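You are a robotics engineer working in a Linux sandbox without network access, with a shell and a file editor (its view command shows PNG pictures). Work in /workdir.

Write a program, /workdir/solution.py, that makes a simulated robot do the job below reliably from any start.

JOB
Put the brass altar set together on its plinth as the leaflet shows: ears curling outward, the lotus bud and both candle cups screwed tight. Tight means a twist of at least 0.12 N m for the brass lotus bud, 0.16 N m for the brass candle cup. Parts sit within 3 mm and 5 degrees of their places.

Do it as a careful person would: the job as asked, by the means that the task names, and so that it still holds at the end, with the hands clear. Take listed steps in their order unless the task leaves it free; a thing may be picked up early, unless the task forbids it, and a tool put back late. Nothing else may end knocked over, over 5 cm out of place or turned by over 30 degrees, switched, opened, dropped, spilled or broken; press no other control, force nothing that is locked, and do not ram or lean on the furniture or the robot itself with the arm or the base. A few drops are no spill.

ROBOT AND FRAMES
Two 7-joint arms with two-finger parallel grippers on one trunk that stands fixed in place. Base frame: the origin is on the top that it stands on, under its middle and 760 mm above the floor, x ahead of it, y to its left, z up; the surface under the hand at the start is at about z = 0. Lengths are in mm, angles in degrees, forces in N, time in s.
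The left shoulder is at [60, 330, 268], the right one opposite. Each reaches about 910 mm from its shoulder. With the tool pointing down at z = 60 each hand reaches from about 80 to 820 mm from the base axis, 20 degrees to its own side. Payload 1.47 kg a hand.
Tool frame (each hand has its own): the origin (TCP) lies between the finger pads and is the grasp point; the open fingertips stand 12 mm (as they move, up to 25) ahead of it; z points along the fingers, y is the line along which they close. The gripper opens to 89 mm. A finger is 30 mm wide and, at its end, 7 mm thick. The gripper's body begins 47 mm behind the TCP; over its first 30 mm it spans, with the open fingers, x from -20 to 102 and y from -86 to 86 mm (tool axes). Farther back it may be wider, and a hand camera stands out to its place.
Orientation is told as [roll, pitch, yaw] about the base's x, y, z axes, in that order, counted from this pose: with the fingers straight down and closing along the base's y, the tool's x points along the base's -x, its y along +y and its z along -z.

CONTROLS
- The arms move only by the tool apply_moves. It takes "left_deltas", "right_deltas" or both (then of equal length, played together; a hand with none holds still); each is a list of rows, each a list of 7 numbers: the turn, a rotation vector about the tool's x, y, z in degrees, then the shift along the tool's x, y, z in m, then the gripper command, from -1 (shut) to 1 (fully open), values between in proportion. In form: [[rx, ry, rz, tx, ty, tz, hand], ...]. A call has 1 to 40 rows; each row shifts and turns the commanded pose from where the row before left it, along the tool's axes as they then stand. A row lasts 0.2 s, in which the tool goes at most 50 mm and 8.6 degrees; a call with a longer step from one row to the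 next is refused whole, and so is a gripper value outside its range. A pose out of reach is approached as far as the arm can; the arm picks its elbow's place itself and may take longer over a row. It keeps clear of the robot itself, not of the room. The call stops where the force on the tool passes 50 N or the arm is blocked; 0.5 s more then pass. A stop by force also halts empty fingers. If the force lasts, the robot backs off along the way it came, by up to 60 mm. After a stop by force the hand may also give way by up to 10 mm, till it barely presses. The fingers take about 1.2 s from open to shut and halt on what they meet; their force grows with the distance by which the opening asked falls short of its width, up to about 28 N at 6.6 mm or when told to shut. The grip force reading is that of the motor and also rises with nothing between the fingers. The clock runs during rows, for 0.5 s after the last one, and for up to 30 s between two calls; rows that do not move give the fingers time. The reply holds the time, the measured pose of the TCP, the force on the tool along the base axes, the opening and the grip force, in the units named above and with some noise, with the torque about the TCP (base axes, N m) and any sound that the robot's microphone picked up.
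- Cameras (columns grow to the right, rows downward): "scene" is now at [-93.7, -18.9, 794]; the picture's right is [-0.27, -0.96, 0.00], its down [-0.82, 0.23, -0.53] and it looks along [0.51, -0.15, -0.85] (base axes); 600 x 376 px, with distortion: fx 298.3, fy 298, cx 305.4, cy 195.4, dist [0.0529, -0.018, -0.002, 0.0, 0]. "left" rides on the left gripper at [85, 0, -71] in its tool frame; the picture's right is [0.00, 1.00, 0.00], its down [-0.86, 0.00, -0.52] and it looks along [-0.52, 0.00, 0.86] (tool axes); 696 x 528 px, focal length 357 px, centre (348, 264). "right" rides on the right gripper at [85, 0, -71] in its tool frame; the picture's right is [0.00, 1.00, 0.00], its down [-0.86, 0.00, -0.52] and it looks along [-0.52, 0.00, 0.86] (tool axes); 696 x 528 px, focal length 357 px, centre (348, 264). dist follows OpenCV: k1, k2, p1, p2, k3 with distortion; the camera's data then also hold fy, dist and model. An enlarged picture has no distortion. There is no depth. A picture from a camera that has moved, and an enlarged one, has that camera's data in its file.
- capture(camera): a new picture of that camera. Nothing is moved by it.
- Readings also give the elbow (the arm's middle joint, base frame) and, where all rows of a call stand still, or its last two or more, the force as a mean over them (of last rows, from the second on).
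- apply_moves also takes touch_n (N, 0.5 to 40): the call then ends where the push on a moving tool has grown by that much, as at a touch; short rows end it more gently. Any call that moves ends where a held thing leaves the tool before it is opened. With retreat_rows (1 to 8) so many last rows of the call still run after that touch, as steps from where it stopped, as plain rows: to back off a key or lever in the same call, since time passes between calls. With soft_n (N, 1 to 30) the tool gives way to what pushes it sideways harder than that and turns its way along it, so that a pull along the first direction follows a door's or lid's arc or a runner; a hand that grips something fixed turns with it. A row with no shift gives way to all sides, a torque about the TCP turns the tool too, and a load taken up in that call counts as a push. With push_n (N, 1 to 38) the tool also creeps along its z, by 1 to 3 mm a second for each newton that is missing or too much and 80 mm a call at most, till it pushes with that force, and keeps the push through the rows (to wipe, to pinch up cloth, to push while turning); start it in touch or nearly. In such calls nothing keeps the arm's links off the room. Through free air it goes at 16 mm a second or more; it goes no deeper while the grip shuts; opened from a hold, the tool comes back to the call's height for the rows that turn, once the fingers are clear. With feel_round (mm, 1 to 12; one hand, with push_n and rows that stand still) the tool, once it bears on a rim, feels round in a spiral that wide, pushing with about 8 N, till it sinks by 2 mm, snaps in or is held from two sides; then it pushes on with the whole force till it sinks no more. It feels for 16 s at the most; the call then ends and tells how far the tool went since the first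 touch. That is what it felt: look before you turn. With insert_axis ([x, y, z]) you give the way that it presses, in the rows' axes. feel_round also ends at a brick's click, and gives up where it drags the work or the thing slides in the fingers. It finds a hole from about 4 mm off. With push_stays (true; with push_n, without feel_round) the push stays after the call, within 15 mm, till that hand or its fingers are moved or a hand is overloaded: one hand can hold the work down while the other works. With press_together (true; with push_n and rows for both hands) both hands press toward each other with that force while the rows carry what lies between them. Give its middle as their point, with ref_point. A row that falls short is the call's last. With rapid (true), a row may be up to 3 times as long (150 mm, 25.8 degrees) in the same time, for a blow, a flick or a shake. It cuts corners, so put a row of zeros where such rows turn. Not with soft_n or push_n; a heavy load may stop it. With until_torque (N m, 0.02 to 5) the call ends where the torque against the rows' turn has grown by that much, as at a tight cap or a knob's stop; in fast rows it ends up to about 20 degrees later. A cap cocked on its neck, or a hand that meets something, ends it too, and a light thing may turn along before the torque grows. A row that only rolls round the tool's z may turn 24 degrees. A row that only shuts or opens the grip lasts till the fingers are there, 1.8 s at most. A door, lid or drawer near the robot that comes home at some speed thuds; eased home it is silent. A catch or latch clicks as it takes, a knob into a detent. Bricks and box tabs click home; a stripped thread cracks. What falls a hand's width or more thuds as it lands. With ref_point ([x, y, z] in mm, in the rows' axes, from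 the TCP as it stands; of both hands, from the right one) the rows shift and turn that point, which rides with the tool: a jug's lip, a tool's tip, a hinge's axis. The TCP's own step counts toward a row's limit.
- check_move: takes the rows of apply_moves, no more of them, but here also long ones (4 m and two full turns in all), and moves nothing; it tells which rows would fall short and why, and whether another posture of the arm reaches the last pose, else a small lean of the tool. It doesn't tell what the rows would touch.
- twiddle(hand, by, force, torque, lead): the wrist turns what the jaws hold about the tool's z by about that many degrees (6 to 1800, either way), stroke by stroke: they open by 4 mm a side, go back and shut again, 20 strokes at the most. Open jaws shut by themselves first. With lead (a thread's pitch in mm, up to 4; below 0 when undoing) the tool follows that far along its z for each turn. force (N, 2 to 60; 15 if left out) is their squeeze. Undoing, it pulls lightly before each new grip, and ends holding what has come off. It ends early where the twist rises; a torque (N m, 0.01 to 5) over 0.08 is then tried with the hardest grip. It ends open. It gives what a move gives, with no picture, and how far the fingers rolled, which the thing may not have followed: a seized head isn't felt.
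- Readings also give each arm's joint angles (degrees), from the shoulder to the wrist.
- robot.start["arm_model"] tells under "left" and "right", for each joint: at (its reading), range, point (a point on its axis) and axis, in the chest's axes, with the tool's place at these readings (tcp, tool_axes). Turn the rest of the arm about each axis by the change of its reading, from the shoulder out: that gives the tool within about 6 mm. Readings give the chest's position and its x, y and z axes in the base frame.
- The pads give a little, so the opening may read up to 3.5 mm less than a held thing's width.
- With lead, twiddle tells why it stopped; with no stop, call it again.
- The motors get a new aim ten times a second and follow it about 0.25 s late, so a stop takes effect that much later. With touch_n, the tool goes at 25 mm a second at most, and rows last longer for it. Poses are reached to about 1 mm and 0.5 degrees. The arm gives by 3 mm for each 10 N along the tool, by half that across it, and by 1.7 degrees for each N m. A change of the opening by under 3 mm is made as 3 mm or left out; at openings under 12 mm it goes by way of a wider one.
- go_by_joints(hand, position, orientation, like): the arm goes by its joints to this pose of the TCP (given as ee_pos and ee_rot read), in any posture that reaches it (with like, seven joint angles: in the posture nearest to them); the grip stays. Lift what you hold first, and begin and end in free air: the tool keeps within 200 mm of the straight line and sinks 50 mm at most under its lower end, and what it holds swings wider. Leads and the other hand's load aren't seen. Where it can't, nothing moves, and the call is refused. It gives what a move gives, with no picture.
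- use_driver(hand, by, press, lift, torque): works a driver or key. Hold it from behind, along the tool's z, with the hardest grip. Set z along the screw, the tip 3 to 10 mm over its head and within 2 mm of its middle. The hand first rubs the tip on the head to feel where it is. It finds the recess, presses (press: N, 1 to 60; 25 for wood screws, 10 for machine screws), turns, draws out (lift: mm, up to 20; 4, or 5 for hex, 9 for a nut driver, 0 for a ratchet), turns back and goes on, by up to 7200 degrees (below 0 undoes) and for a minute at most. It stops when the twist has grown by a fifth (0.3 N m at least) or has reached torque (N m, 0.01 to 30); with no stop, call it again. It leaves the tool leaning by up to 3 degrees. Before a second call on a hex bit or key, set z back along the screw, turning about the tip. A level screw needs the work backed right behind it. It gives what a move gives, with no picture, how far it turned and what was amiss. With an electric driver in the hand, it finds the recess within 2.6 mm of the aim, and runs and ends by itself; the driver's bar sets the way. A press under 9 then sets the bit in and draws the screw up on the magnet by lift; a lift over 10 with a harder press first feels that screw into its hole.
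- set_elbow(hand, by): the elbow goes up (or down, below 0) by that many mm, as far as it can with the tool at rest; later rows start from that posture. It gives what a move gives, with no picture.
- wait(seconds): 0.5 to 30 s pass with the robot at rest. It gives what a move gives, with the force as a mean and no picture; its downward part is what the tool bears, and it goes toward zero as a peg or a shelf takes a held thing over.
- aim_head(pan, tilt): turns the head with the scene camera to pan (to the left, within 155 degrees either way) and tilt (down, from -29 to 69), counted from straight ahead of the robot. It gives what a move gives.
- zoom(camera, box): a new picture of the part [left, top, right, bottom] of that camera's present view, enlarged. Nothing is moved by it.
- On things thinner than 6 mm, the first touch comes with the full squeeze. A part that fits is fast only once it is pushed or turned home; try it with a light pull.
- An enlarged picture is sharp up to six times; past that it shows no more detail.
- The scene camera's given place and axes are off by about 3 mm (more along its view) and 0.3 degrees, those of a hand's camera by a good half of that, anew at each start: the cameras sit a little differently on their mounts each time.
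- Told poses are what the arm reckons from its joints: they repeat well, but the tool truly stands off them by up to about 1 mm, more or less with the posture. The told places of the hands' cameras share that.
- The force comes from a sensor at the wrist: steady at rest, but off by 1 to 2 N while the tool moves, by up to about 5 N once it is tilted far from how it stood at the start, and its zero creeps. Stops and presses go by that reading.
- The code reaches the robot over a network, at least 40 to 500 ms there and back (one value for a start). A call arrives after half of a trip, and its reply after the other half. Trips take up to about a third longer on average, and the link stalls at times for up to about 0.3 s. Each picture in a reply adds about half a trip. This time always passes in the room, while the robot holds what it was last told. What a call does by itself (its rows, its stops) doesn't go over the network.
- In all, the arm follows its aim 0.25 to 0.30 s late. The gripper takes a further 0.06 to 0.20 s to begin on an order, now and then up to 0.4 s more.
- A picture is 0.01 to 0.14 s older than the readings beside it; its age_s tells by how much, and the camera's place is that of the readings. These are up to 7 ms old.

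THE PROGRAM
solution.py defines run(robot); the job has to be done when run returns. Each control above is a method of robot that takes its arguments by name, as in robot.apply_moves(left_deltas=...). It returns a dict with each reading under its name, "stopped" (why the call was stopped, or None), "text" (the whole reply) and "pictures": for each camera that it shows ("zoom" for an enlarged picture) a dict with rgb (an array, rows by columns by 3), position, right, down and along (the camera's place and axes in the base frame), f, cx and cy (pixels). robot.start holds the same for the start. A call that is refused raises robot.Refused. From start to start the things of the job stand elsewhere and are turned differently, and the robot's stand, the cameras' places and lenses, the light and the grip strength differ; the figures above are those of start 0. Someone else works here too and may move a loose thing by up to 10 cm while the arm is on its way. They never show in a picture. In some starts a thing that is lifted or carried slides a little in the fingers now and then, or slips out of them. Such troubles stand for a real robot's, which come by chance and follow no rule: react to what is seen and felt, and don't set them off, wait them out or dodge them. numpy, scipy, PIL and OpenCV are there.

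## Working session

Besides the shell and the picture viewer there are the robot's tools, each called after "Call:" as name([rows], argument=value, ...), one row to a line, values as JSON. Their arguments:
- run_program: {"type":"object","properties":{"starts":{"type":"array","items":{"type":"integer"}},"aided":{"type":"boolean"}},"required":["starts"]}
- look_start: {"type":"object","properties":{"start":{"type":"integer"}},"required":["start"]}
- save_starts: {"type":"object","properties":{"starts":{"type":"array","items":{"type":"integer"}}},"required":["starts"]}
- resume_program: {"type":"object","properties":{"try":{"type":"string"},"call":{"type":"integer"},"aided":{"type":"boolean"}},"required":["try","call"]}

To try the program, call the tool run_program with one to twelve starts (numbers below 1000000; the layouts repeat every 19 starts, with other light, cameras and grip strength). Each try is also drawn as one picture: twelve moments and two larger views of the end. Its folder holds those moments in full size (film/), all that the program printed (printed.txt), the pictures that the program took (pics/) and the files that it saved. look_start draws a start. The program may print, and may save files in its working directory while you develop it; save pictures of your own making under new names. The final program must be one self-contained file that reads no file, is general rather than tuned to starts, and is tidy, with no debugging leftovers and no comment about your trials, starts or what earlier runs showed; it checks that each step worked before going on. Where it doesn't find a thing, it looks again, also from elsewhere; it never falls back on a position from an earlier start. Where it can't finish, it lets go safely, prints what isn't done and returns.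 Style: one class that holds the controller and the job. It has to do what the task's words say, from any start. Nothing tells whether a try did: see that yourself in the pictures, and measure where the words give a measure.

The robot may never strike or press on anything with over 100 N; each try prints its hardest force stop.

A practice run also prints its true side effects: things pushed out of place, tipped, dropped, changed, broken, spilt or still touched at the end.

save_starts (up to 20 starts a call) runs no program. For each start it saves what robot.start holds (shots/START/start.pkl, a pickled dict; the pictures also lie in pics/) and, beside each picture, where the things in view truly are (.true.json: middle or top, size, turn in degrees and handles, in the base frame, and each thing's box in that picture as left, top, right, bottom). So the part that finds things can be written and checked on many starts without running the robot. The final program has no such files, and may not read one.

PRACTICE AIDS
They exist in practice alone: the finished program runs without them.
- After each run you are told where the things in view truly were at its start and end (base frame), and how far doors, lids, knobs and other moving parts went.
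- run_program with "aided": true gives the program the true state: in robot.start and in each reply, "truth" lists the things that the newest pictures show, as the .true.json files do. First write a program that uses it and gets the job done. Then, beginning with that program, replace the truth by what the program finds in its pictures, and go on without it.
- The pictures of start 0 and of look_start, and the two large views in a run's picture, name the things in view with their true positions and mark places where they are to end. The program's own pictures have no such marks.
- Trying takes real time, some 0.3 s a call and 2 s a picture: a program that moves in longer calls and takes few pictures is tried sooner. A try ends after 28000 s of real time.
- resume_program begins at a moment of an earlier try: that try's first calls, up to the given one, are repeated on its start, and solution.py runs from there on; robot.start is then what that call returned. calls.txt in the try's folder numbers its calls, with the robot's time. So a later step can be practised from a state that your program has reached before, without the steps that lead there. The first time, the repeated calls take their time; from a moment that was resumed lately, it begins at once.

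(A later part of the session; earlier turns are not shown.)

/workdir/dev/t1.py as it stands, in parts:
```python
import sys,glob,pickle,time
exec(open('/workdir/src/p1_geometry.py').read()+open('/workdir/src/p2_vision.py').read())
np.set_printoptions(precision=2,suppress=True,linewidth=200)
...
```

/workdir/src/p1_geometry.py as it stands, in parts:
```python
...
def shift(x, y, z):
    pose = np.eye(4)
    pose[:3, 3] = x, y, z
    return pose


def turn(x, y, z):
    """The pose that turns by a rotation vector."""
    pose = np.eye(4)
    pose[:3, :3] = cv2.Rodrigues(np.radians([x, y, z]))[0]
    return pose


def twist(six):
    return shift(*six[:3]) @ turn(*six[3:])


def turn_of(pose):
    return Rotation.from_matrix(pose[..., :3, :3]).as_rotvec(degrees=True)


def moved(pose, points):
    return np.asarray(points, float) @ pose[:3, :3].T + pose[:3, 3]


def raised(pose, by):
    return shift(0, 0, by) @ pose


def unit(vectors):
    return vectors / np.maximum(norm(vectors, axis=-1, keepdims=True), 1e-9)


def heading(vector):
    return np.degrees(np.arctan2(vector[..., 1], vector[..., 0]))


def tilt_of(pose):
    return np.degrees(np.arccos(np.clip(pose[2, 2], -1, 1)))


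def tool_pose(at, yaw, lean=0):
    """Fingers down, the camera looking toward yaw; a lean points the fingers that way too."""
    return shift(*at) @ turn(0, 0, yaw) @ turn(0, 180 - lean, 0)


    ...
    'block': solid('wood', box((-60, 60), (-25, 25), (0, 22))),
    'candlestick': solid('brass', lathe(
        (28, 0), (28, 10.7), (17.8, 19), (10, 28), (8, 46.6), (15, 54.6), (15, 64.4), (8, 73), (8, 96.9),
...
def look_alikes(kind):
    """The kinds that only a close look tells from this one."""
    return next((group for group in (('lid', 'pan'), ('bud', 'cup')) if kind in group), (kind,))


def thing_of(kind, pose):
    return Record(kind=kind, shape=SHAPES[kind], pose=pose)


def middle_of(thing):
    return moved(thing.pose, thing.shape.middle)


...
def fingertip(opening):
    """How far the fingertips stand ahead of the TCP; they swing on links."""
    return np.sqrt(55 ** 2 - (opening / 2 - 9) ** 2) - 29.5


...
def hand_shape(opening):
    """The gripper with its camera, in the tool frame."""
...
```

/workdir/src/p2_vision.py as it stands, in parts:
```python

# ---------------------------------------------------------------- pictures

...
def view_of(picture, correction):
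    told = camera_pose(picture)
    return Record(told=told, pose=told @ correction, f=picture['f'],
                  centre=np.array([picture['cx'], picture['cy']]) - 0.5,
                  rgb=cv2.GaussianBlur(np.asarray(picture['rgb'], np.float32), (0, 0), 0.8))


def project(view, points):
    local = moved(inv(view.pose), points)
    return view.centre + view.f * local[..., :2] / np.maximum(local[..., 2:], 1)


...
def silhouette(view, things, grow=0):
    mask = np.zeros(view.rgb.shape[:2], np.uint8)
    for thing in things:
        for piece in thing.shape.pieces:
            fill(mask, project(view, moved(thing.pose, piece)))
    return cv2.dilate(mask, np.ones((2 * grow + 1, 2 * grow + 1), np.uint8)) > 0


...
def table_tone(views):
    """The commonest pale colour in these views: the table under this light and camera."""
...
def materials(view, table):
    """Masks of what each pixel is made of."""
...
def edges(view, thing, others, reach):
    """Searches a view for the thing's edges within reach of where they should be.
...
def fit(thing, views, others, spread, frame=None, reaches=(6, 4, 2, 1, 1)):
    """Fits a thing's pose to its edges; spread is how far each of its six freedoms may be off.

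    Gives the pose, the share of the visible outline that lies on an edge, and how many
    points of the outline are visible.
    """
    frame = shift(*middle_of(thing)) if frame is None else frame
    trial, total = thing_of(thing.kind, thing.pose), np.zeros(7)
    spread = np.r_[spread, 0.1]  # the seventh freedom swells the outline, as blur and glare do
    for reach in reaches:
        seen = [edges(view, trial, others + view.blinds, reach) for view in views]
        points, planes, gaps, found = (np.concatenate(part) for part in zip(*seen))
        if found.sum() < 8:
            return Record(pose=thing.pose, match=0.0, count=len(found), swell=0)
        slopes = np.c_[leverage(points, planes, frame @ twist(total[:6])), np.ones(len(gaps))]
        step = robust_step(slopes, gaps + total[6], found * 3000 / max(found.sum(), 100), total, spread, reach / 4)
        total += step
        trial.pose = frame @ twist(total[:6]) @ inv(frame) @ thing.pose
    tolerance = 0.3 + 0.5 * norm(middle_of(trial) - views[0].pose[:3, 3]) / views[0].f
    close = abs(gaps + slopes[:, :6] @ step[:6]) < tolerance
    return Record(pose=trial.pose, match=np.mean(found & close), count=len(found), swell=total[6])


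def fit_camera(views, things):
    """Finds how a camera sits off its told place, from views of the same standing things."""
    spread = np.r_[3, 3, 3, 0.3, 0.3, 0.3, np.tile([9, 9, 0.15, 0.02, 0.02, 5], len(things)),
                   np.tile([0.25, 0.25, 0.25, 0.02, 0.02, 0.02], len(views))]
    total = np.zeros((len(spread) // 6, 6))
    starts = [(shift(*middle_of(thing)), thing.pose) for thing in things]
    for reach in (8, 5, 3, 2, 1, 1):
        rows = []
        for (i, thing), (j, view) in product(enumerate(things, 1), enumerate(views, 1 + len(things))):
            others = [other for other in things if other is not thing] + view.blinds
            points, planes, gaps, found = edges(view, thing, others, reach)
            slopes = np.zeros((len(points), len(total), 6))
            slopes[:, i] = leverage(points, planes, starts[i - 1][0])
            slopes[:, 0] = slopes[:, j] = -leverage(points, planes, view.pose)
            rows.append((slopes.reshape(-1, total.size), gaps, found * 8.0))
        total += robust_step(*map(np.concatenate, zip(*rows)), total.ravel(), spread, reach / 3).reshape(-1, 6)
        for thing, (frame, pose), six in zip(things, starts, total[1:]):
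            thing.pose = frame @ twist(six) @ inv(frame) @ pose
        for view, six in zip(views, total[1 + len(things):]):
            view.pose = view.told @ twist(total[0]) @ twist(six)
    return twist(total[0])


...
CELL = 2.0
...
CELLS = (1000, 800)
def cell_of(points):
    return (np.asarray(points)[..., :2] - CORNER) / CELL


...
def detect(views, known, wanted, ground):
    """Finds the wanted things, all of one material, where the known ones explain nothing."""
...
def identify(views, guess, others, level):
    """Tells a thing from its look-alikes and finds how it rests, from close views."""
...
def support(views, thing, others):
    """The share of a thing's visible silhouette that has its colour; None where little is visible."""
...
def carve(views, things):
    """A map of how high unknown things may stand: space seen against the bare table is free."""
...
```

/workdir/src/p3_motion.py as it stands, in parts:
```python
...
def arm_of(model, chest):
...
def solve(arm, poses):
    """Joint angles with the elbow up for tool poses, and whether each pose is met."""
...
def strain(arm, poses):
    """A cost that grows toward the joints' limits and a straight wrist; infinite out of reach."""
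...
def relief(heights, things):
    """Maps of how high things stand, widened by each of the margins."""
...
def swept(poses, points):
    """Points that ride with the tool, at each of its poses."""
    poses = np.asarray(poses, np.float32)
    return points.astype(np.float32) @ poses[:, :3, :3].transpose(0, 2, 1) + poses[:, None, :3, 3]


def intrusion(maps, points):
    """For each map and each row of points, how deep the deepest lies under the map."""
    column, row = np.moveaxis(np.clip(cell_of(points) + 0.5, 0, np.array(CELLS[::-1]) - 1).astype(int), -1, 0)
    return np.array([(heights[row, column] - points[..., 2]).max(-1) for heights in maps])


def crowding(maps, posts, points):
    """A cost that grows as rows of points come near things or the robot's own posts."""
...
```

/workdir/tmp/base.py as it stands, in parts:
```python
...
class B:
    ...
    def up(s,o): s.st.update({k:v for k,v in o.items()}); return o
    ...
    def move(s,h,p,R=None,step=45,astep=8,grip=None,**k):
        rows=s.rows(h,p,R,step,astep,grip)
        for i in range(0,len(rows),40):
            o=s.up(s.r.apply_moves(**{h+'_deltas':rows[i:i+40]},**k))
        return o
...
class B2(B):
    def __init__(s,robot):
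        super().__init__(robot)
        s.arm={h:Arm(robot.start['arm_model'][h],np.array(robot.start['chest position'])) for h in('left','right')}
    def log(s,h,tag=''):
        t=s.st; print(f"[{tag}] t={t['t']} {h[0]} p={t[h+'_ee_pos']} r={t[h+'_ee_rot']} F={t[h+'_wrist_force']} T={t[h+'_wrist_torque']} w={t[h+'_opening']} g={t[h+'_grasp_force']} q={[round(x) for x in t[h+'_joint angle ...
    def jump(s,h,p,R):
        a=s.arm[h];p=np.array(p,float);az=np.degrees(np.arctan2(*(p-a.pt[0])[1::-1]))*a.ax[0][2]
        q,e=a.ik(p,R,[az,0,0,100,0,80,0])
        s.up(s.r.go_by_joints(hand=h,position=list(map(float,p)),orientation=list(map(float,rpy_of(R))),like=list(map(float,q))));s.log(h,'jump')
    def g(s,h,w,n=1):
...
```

```bash
cd /workdir; cat > src/p4_job.py <<'E'


# ---------------------------------------------------------------- the leaflet

# The band by which a part is held: its height and width, and the height of the fingertips.
HOLDS = {kind: Record(band=band, width=width, tips=tips) for kind, band, width, tips in (
    ('candlestick', 103.5, 24, 79), ('censer', 85, 58, 78.5), ('ear', 36, 6, 30), ('lid', 11, 58, 8.5),
    ('bud', 18, 25, 10), ('pan', 10, 58, 3.5), ('cup', 30, 26, 21))}

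# The steps in their order: what each part sits on, its pose there, and how deep the two overlap.
SEATS = {name: Record(kind=name.split()[-1], host=host, pose=pose, depth=depth) for name, host, pose, depth in (
    ('first candlestick', 'plinth', shift(-120, 0, 25), 7),
    ('second candlestick', 'plinth', shift(120, 0, 25), 7),
    ('censer', 'plinth', shift(0, 0, 25), 7),
    ('first ear', 'censer', shift(56.6, 0, 49), 16),
    ('second ear', 'censer', turn(0, 0, 180) @ shift(56.6, 0, 49), 16),
    ('lid', 'censer', shift(0, 0, 86), 7),
    ('bud', 'lid', shift(0, 0, 34.5), 10),
    ('first pan', 'first candlestick', shift(0, 0, 105.8), 17),
    ('second pan', 'second candlestick', shift(0, 0, 105.8), 17),
    ('first cup', 'first candlestick', shift(0, 0, 110), 13),
    ('second cup', 'second candlestick', shift(0, 0, 110), 13))}

# The twist that counts as tight, and the length of thread that has to be screwed down.
THREADS = {'bud': Record(twist=0.12, length=5.5), 'cup': Record(twist=0.16, length=4.5)}

EAR_SLOTS = shift(25.7, 0, 6), shift(-39.3, 0, 6)
FINGER_ROOM = 18
CRUISE = 330


def symmetries(kind):
    """The turns that leave a thing looking the same."""
    count = 24 if kind in ROUND else 1 if kind == 'ear' else 2
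    return [turn(0, 0, 360 * i / count) for i in range(count)]


def top_grips(kind):
    """The tool's poses in a standing part's frame that hold it from straight above."""
    hold = HOLDS[kind]
    yaws = range(0, 360, 15 if kind in ROUND else 180)
    return [tool_pose((3 * (kind == 'ear'), 0, hold.tips + fingertip(hold.width)), yaw) for yaw in yaws]


def turning_grips(thing, level):
    """Leaning grips that turn a loose part upright, or toward it, to be set down on the table.

    Each comes with the part's pose once it is turned, and with a cost.
    """
    hold, axis, tilt = HOLDS[thing.kind], thing.pose[:3, 2], tilt_of(thing.pose)
    band = moved(thing.pose, (0, 0, hold.band))
    headings = [heading(axis)] if 10 < tilt < 170 else range(0, 360 if tilt > 90 else 180, 20)
    for toward, left in product(headings, [0] + [left for left in (25, 45, 60, 85) if left < tilt - 70]):
        righting = turn(0, 0, toward) @ turn(0, left - tilt, 0) @ turn(0, 0, -toward) @ shift(*-band)
        righting = raised(righting, -moved(righting @ thing.pose, thing.shape.points)[:, 2].min())
        for side, lean in product((1, -1), range(-66, 67, 6)):
            tool = tool_pose(band, toward + 90 - 90 * side, side * lean)
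            ends = raised(tool, -level), righting @ tool
            if max(end[2, 2] for end in ends) > -0.38:
                continue
            depth, _, across = max(
                (min([12] + [(end[2, 3] + u * end[2, 0] - 16 * abs(end[2, 0]) - 1.5) / -end[2, 2] for end in ends]),
                 -abs(u), u) for u in range(-8, 9))
            if depth > 2:
                yield Record(grip=inv(thing.pose) @ tool @ shift(across, 0, depth - fingertip(hold.width)),
                             width=hold.width, turned=righting @ thing.pose, cost=left / 2 + 40 / depth)


# ---------------------------------------------------------------- the controller

class AltarBuilder:
    """Controls both arms and does the job. A step that fails raises RuntimeError and is tried anew."""

    def __init__(self, robot):
        self.robot, self.state = robot, dict(robot.start)
        self.hands = [Record(name=name, arm=arm_of(robot.start['arm_model'][name], robot.start['chest position']),
                             side=side, opening=88, mounts=[], correction=np.eye(4), calibrated=False)
                      for name, side in (('left', 1), ('right', -1))]
        self.hand = self.builder = self.hands[1]
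        self.posts = [(hand.arm.points[0, :2], 60, 330) for hand in self.hands] + [((0, 0), 42, 95), ((0, 0), 16, 900)]
        self.heights = np.zeros(CELLS, np.float32)
        self.things, self.built, self.tight = [], {}, set()
        self.held, self.failures = None, []

    # ------------------------------------------------------------ moving

    def call(self, control, **arguments):
        reply = getattr(self.robot, control)(**arguments)
        self.state.update(reply)
        return reply

    def reading(self, name):
        return np.array(self.state[f'{self.hand.name}_{name}'])

    def tool(self):
        pose = shift(*self.reading('ee_pos'))
        pose[:3, :3] = Rotation.from_euler('xyz', self.reading('ee_rot'), degrees=True).as_matrix()
        return pose @ turn(0, 180, 0)

    def rows(self, poses, pace, sweep):
        """The rows that lead through poses, at most pace mm and sweep degrees each."""
        rows = []
        for last, pose in zip([self.tool(), *poses], poses):
            change = inv(last) @ pose
            count = int(max(norm(change[:3, 3]) / pace, norm(turn_of(change)) / sweep)) + 1
            spin, step = turn_of(change) / count, change[:3, 3] / count / 1000
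            rows += [[*spin, *step @ turn(*i * spin)[:3, :3]] for i in range(count)]
        return rows

    def deltas(self, rows):
        grip = self.hand.opening / 44.5 - 1
        return {f'{self.hand.name}_deltas': [[*map(float, row), grip] for row in rows]}

    def follow(self, poses, pace=45, sweep=8, **guard):
        """Moves the working hand through poses; tells whether a guard stopped it."""
        rows = self.rows(poses, pace, sweep) + [[0] * 6]
        for first in range(0, len(rows), 40):
            stopped = self.call('apply_moves', **self.deltas(rows[first:first + 40]), **guard)['stopped']
            if self.held and ('left the tool' in str(stopped) or self.reading('opening') < self.held.width - 3.5):
                raise RuntimeError(f'the {self.held.thing.kind} slipped out of the fingers')
            if stopped and not guard:
                raise RuntimeError(stopped)
            if stopped:
                return True
        return False

    def creep(self, goal, force=4):
        """Moves slowly to a pose; tells whether the hand touched something on the way."""
        return self.follow([goal], pace=5, sweep=3, touch_n=force)

    def settle(self, goal):
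        """Creeps to a pose in free air and corrects till the hand is there."""
        for _ in range(4):
            if self.creep(goal):
                raise RuntimeError('the hand touched something on its way')
            lever = moved(self.held.local, (0, 0, 0)) if self.held else (0, 0, 20)
            if norm((moved(self.tool(), lever) - moved(goal, lever)) * (1, 1, 0.5)) < (0.25 if self.held else 0.5):
                break

    def open_to(self, opening):
        self.hand.opening = min(opening, 88)
        self.follow([])

    def jump(self, goal):
        """Goes to a high pose by the joints, which also brings the elbow up."""
        orientation = Rotation.from_matrix((goal @ turn(0, 180, 0))[:3, :3]).as_euler('xyz', degrees=True)
        stopped = self.call('go_by_joints', hand=self.hand.name, position=goal[:3, 3].tolist(),
                            orientation=orientation.tolist(), like=solve(self.hand.arm, [goal])[0][0].tolist())['stopped']
        if stopped:
            raise RuntimeError(stopped)

    def around_shoulder(self, azimuth, radius, z):
        return moved(shift(*self.hand.arm.points[0, :2], z) @ turn(0, 0, azimuth), (radius, 0, 0))

    def hub(self, pose):
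        """A high pose in easy reach, near a pose and facing as it does."""
        out = (pose[:3, 3] - self.hand.arm.points[0])[:2]
        roll = np.clip((heading(pose[:3, 1]) - 90 - heading(out)) % 360, 25, 335)
        return tool_pose(self.around_shoulder(heading(out), np.clip(norm(out), 280, 520), CRUISE), heading(out) + roll)

    def outer_points(self):
        """The skin of the working hand and of what it holds, in the tool frame."""
        skin = hand_shape(round(float(self.reading('opening')))).skin
        return np.vstack([skin, moved(self.held.local, self.held.thing.shape.points[::3])]) if self.held else skin

    def standing(self):
        return [thing for thing in self.things if not (self.held and thing is self.held.thing)]

    def loose(self):
        return [thing for thing in self.standing() if not any(thing is other for other in self.built.values())]

    def headroom(self, poses):
        """How far each pose has to rise to clear everything, and any loose thing that was moved under it."""
        points = swept(poses, self.outer_points())
        tallest = max([30] + [moved(thing.pose, thing.shape.points)[:, 2].max() for thing in self.loose()])
        return np.maximum(intrusion(relief(self.heights, self.standing())[-1:], points)[0],
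                          tallest - points[..., 2].min(1)) + 10

    def cruise(self, goal):
        """Rises, swings over everything as the joints would, and comes down to a pose as far as is clear."""
        start = self.tool()
        goal = raised(goal, max(self.headroom([goal])[0], 0))
        path = swing(self.hand.arm, start, goal)
        needed = path[:, 2, 3] + self.headroom(path)
        path[:, 2, 3] = np.maximum(path[:, 2, 3], min(needed.max(), CRUISE + 90))
        pace = 25 if self.held else 45
        if path[0, 2, 3] > start[2, 3] + 3:
            self.follow(path[:1], pace)
        self.follow([*path[1:], goal], pace)
        if norm((self.tool() - goal)[:3, 3]) > 12 or norm(turn_of(inv(goal) @ self.tool())) > 5:
            raise RuntimeError('the arm fell short of a pose')

    def travel(self, goal):
        """Goes over a pose; on a long way an empty hand also takes up a good posture."""
        if not self.held and norm((goal - self.tool())[:2, 3]) > 130:
            self.cruise(self.hub(self.tool()))
            self.jump(self.hub(goal))
        self.cruise(goal)

    def park(self):
        if self.tool()[2, 3] < CRUISE - 10:
            self.cruise(self.hub(self.tool()))
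        azimuth = 60 * self.hand.side
        self.jump(tool_pose(self.around_shoulder(azimuth, 300, 420), azimuth + 180))

    def use(self, hand):
        """Makes a hand the working one, with the other out of its way."""
        if hand is not self.hand:
            self.park()
            self.hand = hand
        if not hand.calibrated:
            self.calibrate([])

    # ------------------------------------------------------------ seeing

    def look(self, at=None, half=0):
        """A view of the working hand's camera; enlarged to half mm round a point, if one is given."""
        hand, tool = self.hand, self.tool()
        if at is None:
            picture = self.robot.capture(camera=hand.name)['pictures'][hand.name]
        else:
            whole = view_of(self.robot.start['pictures'][hand.name], np.eye(4))
            whole.pose = tool @ twist(np.mean(hand.mounts, 0))
            size = np.array(whole.rgb.shape[1::-1])
            reach = size * np.clip(half * whole.f / norm(at - whole.pose[:3, 3]) / size[1], 1 / 12, 0.499)
            middle = np.clip(project(whole, at), reach, size - reach)
            box = np.clip(np.r_[middle - reach, middle + reach], 0, np.r_[size, size])
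            picture = self.robot.zoom(camera=hand.name, box=box.tolist())['pictures']['zoom']
        view = view_of(picture, hand.correction)
        mount = inv(tool) @ view.told
        hand.mounts.append(np.r_[mount[:3, 3], turn_of(mount)])
        view.hand, view.tool = hand, view.told @ inv(twist(np.mean(hand.mounts, 0)))
        view.blinds = [Record(shape=hand_shape(round(float(self.reading('opening')))).fingers, pose=view.tool)]
        view.held = [thing_of(self.held.thing.kind, view.tool @ self.held.local)] if self.held else []
        view.blind = silhouette(view, view.blinds + view.held, 8)
        view.blind[-30:] = True
        return view

    def sweep(self, hand, azimuths, radius):
        self.hand, views = hand, []
        for azimuth in hand.side * np.array(azimuths):
            self.jump(tool_pose(self.around_shoulder(azimuth, radius, 420), azimuth + 180, -25))
            views.append(self.look())
        hand.tone = table_tone(views)
        for view in views:
            view.materials = materials(view, hand.tone)
        return views

    def calibrate(self, views):
        """Finds the true place of the working hand's camera by turning the hand over the plinth."""
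        hand, at = self.hand, middle_of(self.built['plinth'])
        views = [view for view in views if view.hand is hand]
        facing = heading(at - hand.arm.points[0]) + 180
        self.jump(self.hub(tool_pose(at, facing)))
        for z, roll in (270, -110), (270, 0), (270, 110), (160, 110), (160, 0), (160, -110):
            self.cruise(tool_pose((*at[:2], z), facing + roll))
            views.append(self.look(at + (0, 0, 16), 75))
        plinth = thing_of('plinth', self.built['plinth'].pose)
        for view in views:
            view.blinds = view.blinds + [thing for thing in self.things if thing.kind != 'plinth']
        hand.correction, hand.calibrated = fit_camera(views, [plinth]), True
        self.move_thing(self.built['plinth'], plinth.pose)

    def level_at(self, at):
        """The height of what a loose thing at a place rests on."""
        for thing in self.things:
            if thing.shape.material != 'brass':
                x, y, z = thing.shape.points.max(0)
                if (abs(moved(inv(thing.pose), (*at[:2], 0))[:2]) < (x, y)).all():
                    return z
        return 0

    def add(self, kind, pose, host=None):
        thing = thing_of(kind, pose)
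        thing.host, thing.sure = host, host is not None or len(look_alikes(kind)) == 1
        self.things.append(thing)
        return thing

    def move_thing(self, thing, pose):
        """Notes a thing's new pose; what sits on it goes along."""
        for other in self.things:
            if other.host is thing:
                self.move_thing(other, pose @ inv(thing.pose) @ other.pose)
        thing.pose = pose

    def survey(self, attempt):
        """Looks the table over from above, from other places at each attempt, and finds all things anew."""
        builder, helper = sorted(self.hands, key=lambda hand: hand is not self.builder)
        for self.hand in helper, builder:
            self.hand.opening = 88
            self.follow([raised(self.tool(), max(CRUISE + 70 - self.tool()[2, 3], 0))])
        self.park()
        wide = attempt % 3 == 2
        views = self.sweep(helper, (-70, -35, 0, 35, 70) if wide else (-70, -35), 430)
        self.park()
        views += self.sweep(builder, range((75, 60, 100)[attempt % 3], -81, -30), (430, 400, 480)[attempt % 3])
        self.find_things(views)
        self.heights = carve(views, self.things)
        for at, radius, _ in self.posts:
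            cv2.circle(self.heights, cell_of(at).astype(int).tolist(), int((radius + 40) / CELL), 0, -1)
        if not builder.calibrated:
            self.calibrate(views)
        self.builder = min(self.hands, key=lambda hand: max(norm(middle_of(thing) - hand.arm.points[0]) for thing in self.things))

    def find_things(self, views):
        found = detect(views, [], ['plinth'], lambda at: 0)
        if not found:
            raise RuntimeError('the plinth is not in sight')
        for hand in sorted(self.hands, key=lambda hand: hand is not self.builder):
            own, plinth = [view for view in views if view.hand is hand], thing_of('plinth', found[0].pose)
            fit_camera(own, [plinth])
            if hand is self.builder:
                found[0].pose = plinth.pose
            for view in own:
                view.pose = found[0].pose @ inv(plinth.pose) @ view.pose
        before, self.things = self.built, []
        pose = nearest_symmetric(found[0], before.get('plinth', found[0]).pose)
        self.built = {'plinth': self.add('plinth', pose)}
        for name, seat in SEATS.items():
            if name in before and seat.host in self.built:
                thing = thing_of(seat.kind, pose @ inv(before['plinth'].pose) @ before[name].pose)
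                if (support(views, thing, []) or 0) > 0.4:
                    self.built[name] = self.add(seat.kind, thing.pose, self.built[seat.host])
        self.tight &= set(self.built)
        wanted = [seat.kind for name, seat in SEATS.items() if name not in self.built]
        for block in detect(views, self.things, ['block'], lambda at: 0):
            block = self.add('block', block.pose)
            ears = [thing_of('ear', block.pose @ flip @ slot) for flip in symmetries('block') for slot in EAR_SLOTS]
            shares = np.array([support(views, ear, []) or 0 for ear in ears])
            for i in shares.argmax(), shares.argmax() ^ 1:
                if shares[i] > 0.3 and 'ear' in wanted:
                    wanted.remove('ear')
                    self.add('ear', ears[i].pose, block)
        for thing in detect(views, self.things, wanted, self.level_at):
            self.add(thing.kind, thing.pose)

    def measure(self, thing, views):
        """Fits a standing thing to close views; tells whether it was where it should be."""
        others = [other for other in self.standing() if other is not thing]
        if thing.host or thing.shape.material != 'brass':
            yaw = 0.01 if thing.kind in ROUND else 3
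            result = fit(thing, views, others, (4, 4, 0.5, 0.1, 0.1, yaw))
        else:
            result = identify(views, thing, others, self.level_at(middle_of(thing)))
        if result.match < 0.55:
            return False
        thing.kind = getattr(result, 'kind', thing.kind)
        thing.shape, thing.sure = SHAPES[thing.kind], True
        self.move_thing(thing, result.pose)
        return True

    def measure_held(self, view):
        """Finds how the held part lies in the fingers, in case it slid."""
        thing = thing_of(self.held.thing.kind, view.tool @ self.held.local)
        view = Record(**{**vars(view), 'held': []})
        swing = 1.5 if thing.kind == 'candlestick' else 0.1
        firm = fit(thing, [view], self.standing(), (1, 0.5, 0.1, 0.05, swing, 0.2), view.tool, (3, 2, 1, 1))
        slid = fit(thing, [view], self.standing(), (6, 0.5, 6, 0.1, 6, 0.2), view.tool, (9, 7, 5, 3, 2, 1, 1))
        best = slid if slid.match > firm.match + 0.1 else firm
        if best.match > 0.55:
            self.held.local = inv(view.tool) @ best.pose
        return best.match > 0.55

    def lookout(self, hand, at, ahead, facing):
        """The best pose from which a hand looks down on a point, and its cost."""
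        yaws, offsets = np.transpose(list(product(range(0, 360, 15), (-60, -30, 0, 30, 60))))
        poses = np.array([tool_pose(at, yaw) @ shift(-offset, 0, 0) for yaw, offset in zip(yaws, offsets)])
        poses[:, 2, 3] += 55 + self.outer_points()[:, 2].max()
        rise = np.maximum(self.headroom(poses), 0)
        poses[:, 2, 3] += rise
        costs = (self.effort(hand, poses, self.outer_points(), relief(self.heights, self.standing())) + rise / 20
                 + abs(offsets - ahead) / 10 + np.min([abs((yaws - yaw + 180) % 360 - 180) for yaw in facing], 0) / 20)
        return costs.min(), poses[costs.argmin()]

    def search(self, thing):
        """Looks from higher up for a thing that was moved."""
        self.follow([raised(self.tool(), max(260 - self.tool()[2, 3], 30))], pace=25)
        view = self.look()
        view.materials = materials(view, self.hand.tone)
        others = [other for other in self.standing() if other is not thing]
        found = detect([view], others, [thing.kind], lambda at: 0)
        if not found:
            raise RuntimeError(f'the {thing.kind} is not where it was')
        self.move_thing(thing, found[0].pose if thing.kind in HOLDS else nearest_symmetric(found[0], thing.pose))
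        return view

    def examine(self, thing, at=None, facing=None):
        """Measures a thing from close above a point of it, following it if it was moved; gives the view."""
        top = np.r_[thing.shape.middle[:2], thing.shape.points[:, 2].max()] if at is None else at
        flat = thing.shape.material != 'brass'
        for _ in range(3):
            point = moved(thing.pose, top)
            across = heading(thing.pose[:3, 1]) + np.array([0, 180])
            yaws = facing or (across if thing.kind == 'ear' else [heading(self.hand.arm.points[0] - point)])
            cost, pose = self.lookout(self.hand, point, 60 if flat else 0, yaws)
            if np.isinf(cost):
                raise RuntimeError(f'the {thing.kind} is out of reach')
            self.travel(pose)
            view = self.look(point, 85) if flat else self.look(middle_of(thing), thing.shape.radius * 0.8 + 14)
            if self.measure(thing, [view]):
                return view
            base = thing
            while base.host:
                base = base.host
            self.search(base)
        raise RuntimeError(f'the {thing.kind} cannot be made out')

    # ------------------------------------------------------------ planning

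    def effort(self, hand, poses, points, maps):
        """The cost of tool poses: strain, crowding, and nearness to poses that failed before."""
        poses = np.asarray(poses)
        costs = strain(hand.arm, poses)
        fine = np.isfinite(costs)
        if fine.any():
            costs[fine] += crowding(maps, self.posts, swept(poses[fine], points))
        for failed in self.failures:
            costs += 8 * (norm((poses - failed)[:, :3] * (1, 1, 1, 0.015), axis=(1, 2)) < 0.7)
        return costs

    def plan(self, thing, options):
        """The cheapest hand, grip and goal for a thing; each option has a grip, a cost and goals."""
        maps = relief(self.heights, [other for other in self.things if other is not thing])
        best = Record(cost=150)
        for hand in sorted(self.hands, key=lambda hand: hand is not self.builder) if options else ():
            skin = np.vstack([hand_shape(options[0].width + room).skin for room in (0, FINGER_ROOM)])
            costs = self.effort(hand, [thing.pose @ option.grip for option in options], skin, maps)
            costs += [option.cost + 40 * (hand is not self.builder) for option in options]
            for i in np.argsort(costs)[:16]:
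                if costs[i] < best.cost:
                    goals, extra = options[i].goals(options[i])
                    totals = costs[i] + extra + self.effort(hand, goals @ options[i].grip, skin, maps)
                    if totals.min() < best.cost:
                        best = Record(cost=totals.min(), hand=hand, grip=options[i].grip, width=options[i].width,
                                      goal=goals[totals.argmin()])
        return best if best.cost < 150 else None

    def plan_seating(self, thing, seat):
        if tilt_of(thing.pose) > 10:
            return None
        places = np.array([self.built[seat.host].pose @ seat.pose @ spin for spin in symmetries(thing.kind)])
        turning = norm(turn_of(inv(thing.pose) @ places), axis=1) / 200
        return self.plan(thing, [Record(grip=grip, width=HOLDS[thing.kind].width, cost=0, goals=lambda _: (places, turning))
                                 for grip in top_grips(thing.kind)])

    def plan_standing(self, thing):
        """Plans to stand a part on a free spot of the table in easy reach."""
        maps = relief(self.heights, [other for other in self.things if other is not thing])
        shoulder = shift(*self.builder.arm.points[0, :2], 0)
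        spots = np.array([moved(shoulder @ turn(0, 0, azimuth), (radius, 0, 0))
                          for azimuth in range(-70, 71, 5) for radius in range(290, 561, 30)])
        room = ndimage.distance_transform_edt(maps[0] == 0)[tuple(cell_of(spots).astype(int).T[::-1])] * CELL
        costs = norm(spots - middle_of(thing), axis=1) / 80 + np.maximum(thing.shape.radius + 60 - room, 0) / 3
        chosen = []
        for i in np.argsort(costs):
            if len(chosen) < 10 and room[i] > thing.shape.radius + 10 and all(norm(spots[i] - spots[j]) > 65 for j in chosen):
                chosen.append(i)
        places = np.array([shift(*spots[i]) @ turn(0, 0, yaw) for i in chosen for yaw in range(0, 360, 20)])
        extra = np.repeat(costs[chosen], 18) + norm(turn_of(places), axis=1) / 100
        return self.plan(thing, [Record(**vars(option), goals=lambda option: (places @ option.turned, extra))
                                 for option in turning_grips(thing, self.level_at(middle_of(thing)))])

    # ------------------------------------------------------------ handling

    def reach_for(self, thing, plan, view):
        """Brings the open fingers round a thing, and looks once more that it is between them."""
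        self.failures.append(thing.pose @ plan.grip)
        self.open_to(plan.width + FINGER_ROOM)
        self.cruise(thing.pose @ plan.grip)
        self.follow([shift(*(thing.pose @ plan.grip)[:2, 3], self.tool()[2, 3]) @ turn(*turn_of(thing.pose @ plan.grip))])
        if self.creep(raised(thing.pose @ plan.grip, 6)):
            raise RuntimeError(f'the hand touched something on its way to the {thing.kind}')
        near = self.look(middle_of(thing), thing.shape.radius * 0.8 + 8)
        others = [other for other in self.things if other is not thing]
        spread = (2, 2, 0.5, 0.1, 0.1, 0.01 if thing.kind in ROUND and tilt_of(thing.pose) < 10 else 2)
        if fit(thing, [near], others, spread, reaches=(3, 2, 1)).match < 0.45:
            raise RuntimeError(f'the {thing.kind} is not between the fingers')
        thing.pose = fit(thing, [view, near], others, spread, reaches=(2, 1, 1)).pose
        self.settle(thing.pose @ plan.grip)

    def pick(self, thing, plan, view):
        self.reach_for(thing, plan, view)
        self.open_to(0)
        if abs(self.reading('opening') - plan.width) > 2.5:
            raise RuntimeError(f'the fingers missed the {thing.kind}')
        local = inv(self.tool()) @ thing.pose
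        local[1, 3] -= moved(local, (0, 0, HOLDS[thing.kind].band))[1]
        self.held, thing.host = Record(thing=thing, local=local, width=plan.width), None
        self.follow([raised(self.tool(), 22)], pace=4)
        self.failures[-1] = plan.goal @ plan.grip

    def release(self):
        thing = self.held.thing
        thing.pose, width, self.held = self.tool() @ self.held.local, self.held.width, None
        self.open_to(width + FINGER_ROOM)

    def set_down(self, goal):
        """Lowers the held part to the table and lets go of it."""
        goal = goal @ inv(self.held.local)
        self.cruise(raised(goal, 20))
        if not self.creep(raised(goal, -6), 3) or self.tool()[2, 3] > goal[2, 3] + 15:
            raise RuntimeError(f'the {self.held.thing.kind} did not meet the table')
        self.release()

    def height_over(self, place):
        return (self.tool() @ self.held.local - place)[2, 3]

    def insert(self, name, plan):
        """Puts the held part into its seat, feeling for it if need be."""
        seat, thing = SEATS[name], self.held.thing
        host = self.built[seat.host]
        entry = seat.pose[:3, 3] + (0, 0, seat.depth)
        view = self.examine(host, entry, [heading((plan.goal @ plan.grip)[:3, 1]) - 90])
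        self.measure_held(self.look(moved(self.tool() @ self.held.local, thing.shape.middle), thing.shape.radius * 0.8 + 8))
        places = [seat.pose @ spin for spin in symmetries(thing.kind)]
        poses = np.array([host.pose @ place @ inv(self.held.local) for place in places])
        costs = self.effort(self.hand, poses, hand_shape(plan.width + FINGER_ROOM).skin, relief(self.heights, self.standing()))
        place = places[np.argmin(costs + norm(turn_of(inv(self.tool()) @ poses), axis=1) / 5)]
        rest = THREADS[thing.kind].length if thing.kind in THREADS else 0

        def goal(height):
            return raised(host.pose @ place @ inv(self.held.local), height)

        self.cruise(goal(seat.depth + 12))
        for attempt in range(5):
            if self.creep(goal(seat.depth + 12), 6):
                raise RuntimeError(f'the {thing.kind} touched something over its seat')
            near = self.look(moved(host.pose, (entry + host.shape.middle * (seat.host != 'plinth') + entry * (seat.host == 'plinth')) / 2), 80)
            if not self.measure(host, [view, near]):
                raise RuntimeError(f'the {host.kind} has moved')
            self.measure_held(near)
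            self.settle(goal(seat.depth + 3))
            self.creep(goal(rest - 3), 3)
            if attempt >= 2 and self.height_over(host.pose @ place) > seat.depth - 3:
                self.call('apply_moves', **self.deltas([[0] * 6] * 3), push_n=5, feel_round=attempt)
            if self.height_over(host.pose @ place) < seat.depth - 3:
                self.creep(raised(self.tool(), rest - 3 - self.height_over(host.pose @ place)), 6)
                if self.height_over(host.pose @ place) < rest + 2:
                    self.built[name], thing.host = thing, host
                    return
            self.follow([raised(self.tool(), seat.depth + 4 - self.height_over(host.pose @ place))], pace=3)
        raise RuntimeError(f'the {thing.kind} does not go into its seat')

    def tighten(self, thing):
        """Turns a screwed part while pressing it down, so that its base cannot spin; gives the twist."""
        self.open_to(0)
        unloaded = self.tool()
        zero = self.reading('wrist_torque')[2]
        self.call('apply_moves', **self.deltas([[0] * 6] * 8), push_n=14)
        twists = []
        for _ in range(5):
            self.call('apply_moves', **self.deltas([[0, 0, 2, 0, 0, 0]] * 4))
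            twists.append(self.reading('wrist_torque')[2] - zero)
        self.call('apply_moves', **self.deltas([[0] * 6] * 6), push_n=1)
        self.open_to(HOLDS[thing.kind].width + FINGER_ROOM)
        return np.sort(twists)[-2]

    def screw(self, name):
        thing = self.built[name]
        for attempt in range(5):
            self.call('twiddle', hand=self.hand.name, by=720 if attempt else 1440, lead=1)
            if self.tighten(thing) >= THREADS[thing.kind].twist + 0.02:
                self.tight.add(name)
                thing.pose = thing.host.pose @ SEATS[name].pose
                return
        raise RuntimeError(f'the {name} does not get tight')

    # ------------------------------------------------------------ the job

    def choose(self, kind):
        """The loose thing that most likely is a part of this kind."""
        found = [thing for thing in self.loose() if thing.kind == kind or thing.kind in look_alikes(kind) and not thing.sure]
        if not found:
            raise RuntimeError(f'no {kind} is in sight')
        return min(found, key=lambda thing: (
            thing.kind != kind, sum(norm(pose[:2, 3] - middle_of(thing)[:2]) < 40 for pose in self.failures),
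            not thing.sure))

    def mount(self, name):
        """Brings a part to its seat, first standing it up within reach if need be."""
        seat = SEATS[name]
        for _ in range(8):
            thing = self.choose(seat.kind)
            self.use(self.builder)
            view = self.examine(thing)
            if thing.kind != seat.kind:
                continue
            seating = self.plan_seating(thing, seat)
            plan = seating or self.plan_standing(thing)
            if not plan:
                self.failures.append(shift(*middle_of(thing)))
                raise RuntimeError(f'the {thing.kind} cannot be gripped where it lies')
            if plan.hand is not self.hand:
                self.use(plan.hand)
                pose = thing.pose
                view = self.examine(thing)
                thing.pose = shift(*middle_of(thing) - moved(pose, thing.shape.middle)) @ pose
            self.pick(thing, plan, view)
            if seating:
                self.insert(name, plan)
                self.failures.pop()
                if thing.kind in THREADS:
                    thing.pose, self.held = self.tool() @ self.held.local, None
                    self.screw(name)
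                else:
                    self.release()
                self.examine(thing, facing=[heading(self.tool()[:3, 1]) - 90])
                return
            self.set_down(plan.goal)
            self.failures.pop()
        raise RuntimeError(f'the {seat.kind} does not stay upright')

    def let_go(self):
        """Sets down what the working hand holds, opens it and lifts it clear."""
        self.held = None
        self.open_to(float(self.reading('opening')) + FINGER_ROOM)
        self.cruise(self.hub(self.tool()))

    def unfinished(self):
        return [name for name, seat in SEATS.items()
                if name not in self.built or seat.kind in THREADS and name not in self.tight]

    def run(self):
        for attempt in range(1):
            try:
                self.survey(attempt)
                for name in self.unfinished():
                    self.mount(name)
                break
            except (RuntimeError, self.robot.Refused) as trouble:
                print(f'Trouble: {trouble}')
                raise
        self.park()
        print('Not done: ' + ', '.join(self.unfinished()) if self.unfinished() else 'The altar set is put together.')


def run(robot):
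    AltarBuilder(robot).run()
E
cat >> src/p3_motion.py <<'E'


def swing(arm, start, goal):
    """Poses on an arc round the shoulder from start to goal, along which the wrist never rolls past its ends."""
    ends = []
    for pose in start, goal:
        out = pose[:3, 3] - arm.points[0]
        lean = np.cross((0, 0, -1), pose[:3, 2])
        lean = unit(lean) * (180 - tilt_of(pose))
        yaw = heading((turn(*-lean) @ pose)[:3, 1]) - 90 - heading(out)
        ends.append([heading(out), norm(out[:2]), out[2], yaw % 360, *lean @ turn(0, 0, heading(out))[:3, :3]])
    count = int(max(abs(np.subtract(*ends)) / (3, 25, 25, 7.5, 7.5, 7.5, 7.5))) + 2
    return np.array([shift(*arm.points[0]) @ turn(0, 0, azimuth) @ shift(radius, 0, z) @ turn(*lean) @ tool_pose((0, 0, 0), yaw)
                     for azimuth, radius, z, yaw, *lean in np.linspace(*ends, count)])
E
python3 - <<'E'
p='/workdir/src/p2_vision.py'; s=open(p).read()
s=s.replace("seen = [edges(view, trial, others + view.blinds, reach) for view in views]","seen = [edges(view, trial, others + view.blinds + view.held, reach) for view in views]")
s=s.replace("others = [other for other in things if other is not thing] + view.blinds\n","others = [other for other in things if other is not thing] + view.blinds\n")
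open(p,'w').write(s)
p='/workdir/src/p4_job.py'; s=open(p).read()
s=s.replace('''def top_grips(kind):''','''def nearest_symmetric(thing, pose):
    """Of the poses in which a thing looks as it does, the one that is turned least from a pose."""
    return max((thing.pose @ spin for spin in symmetries(thing.kind)), key=lambda same: same[:3, 0] @ pose[:3, 0])


def top_grips(kind):''')
open(p,'w').write(s)
E
```

```text
(no output)
```

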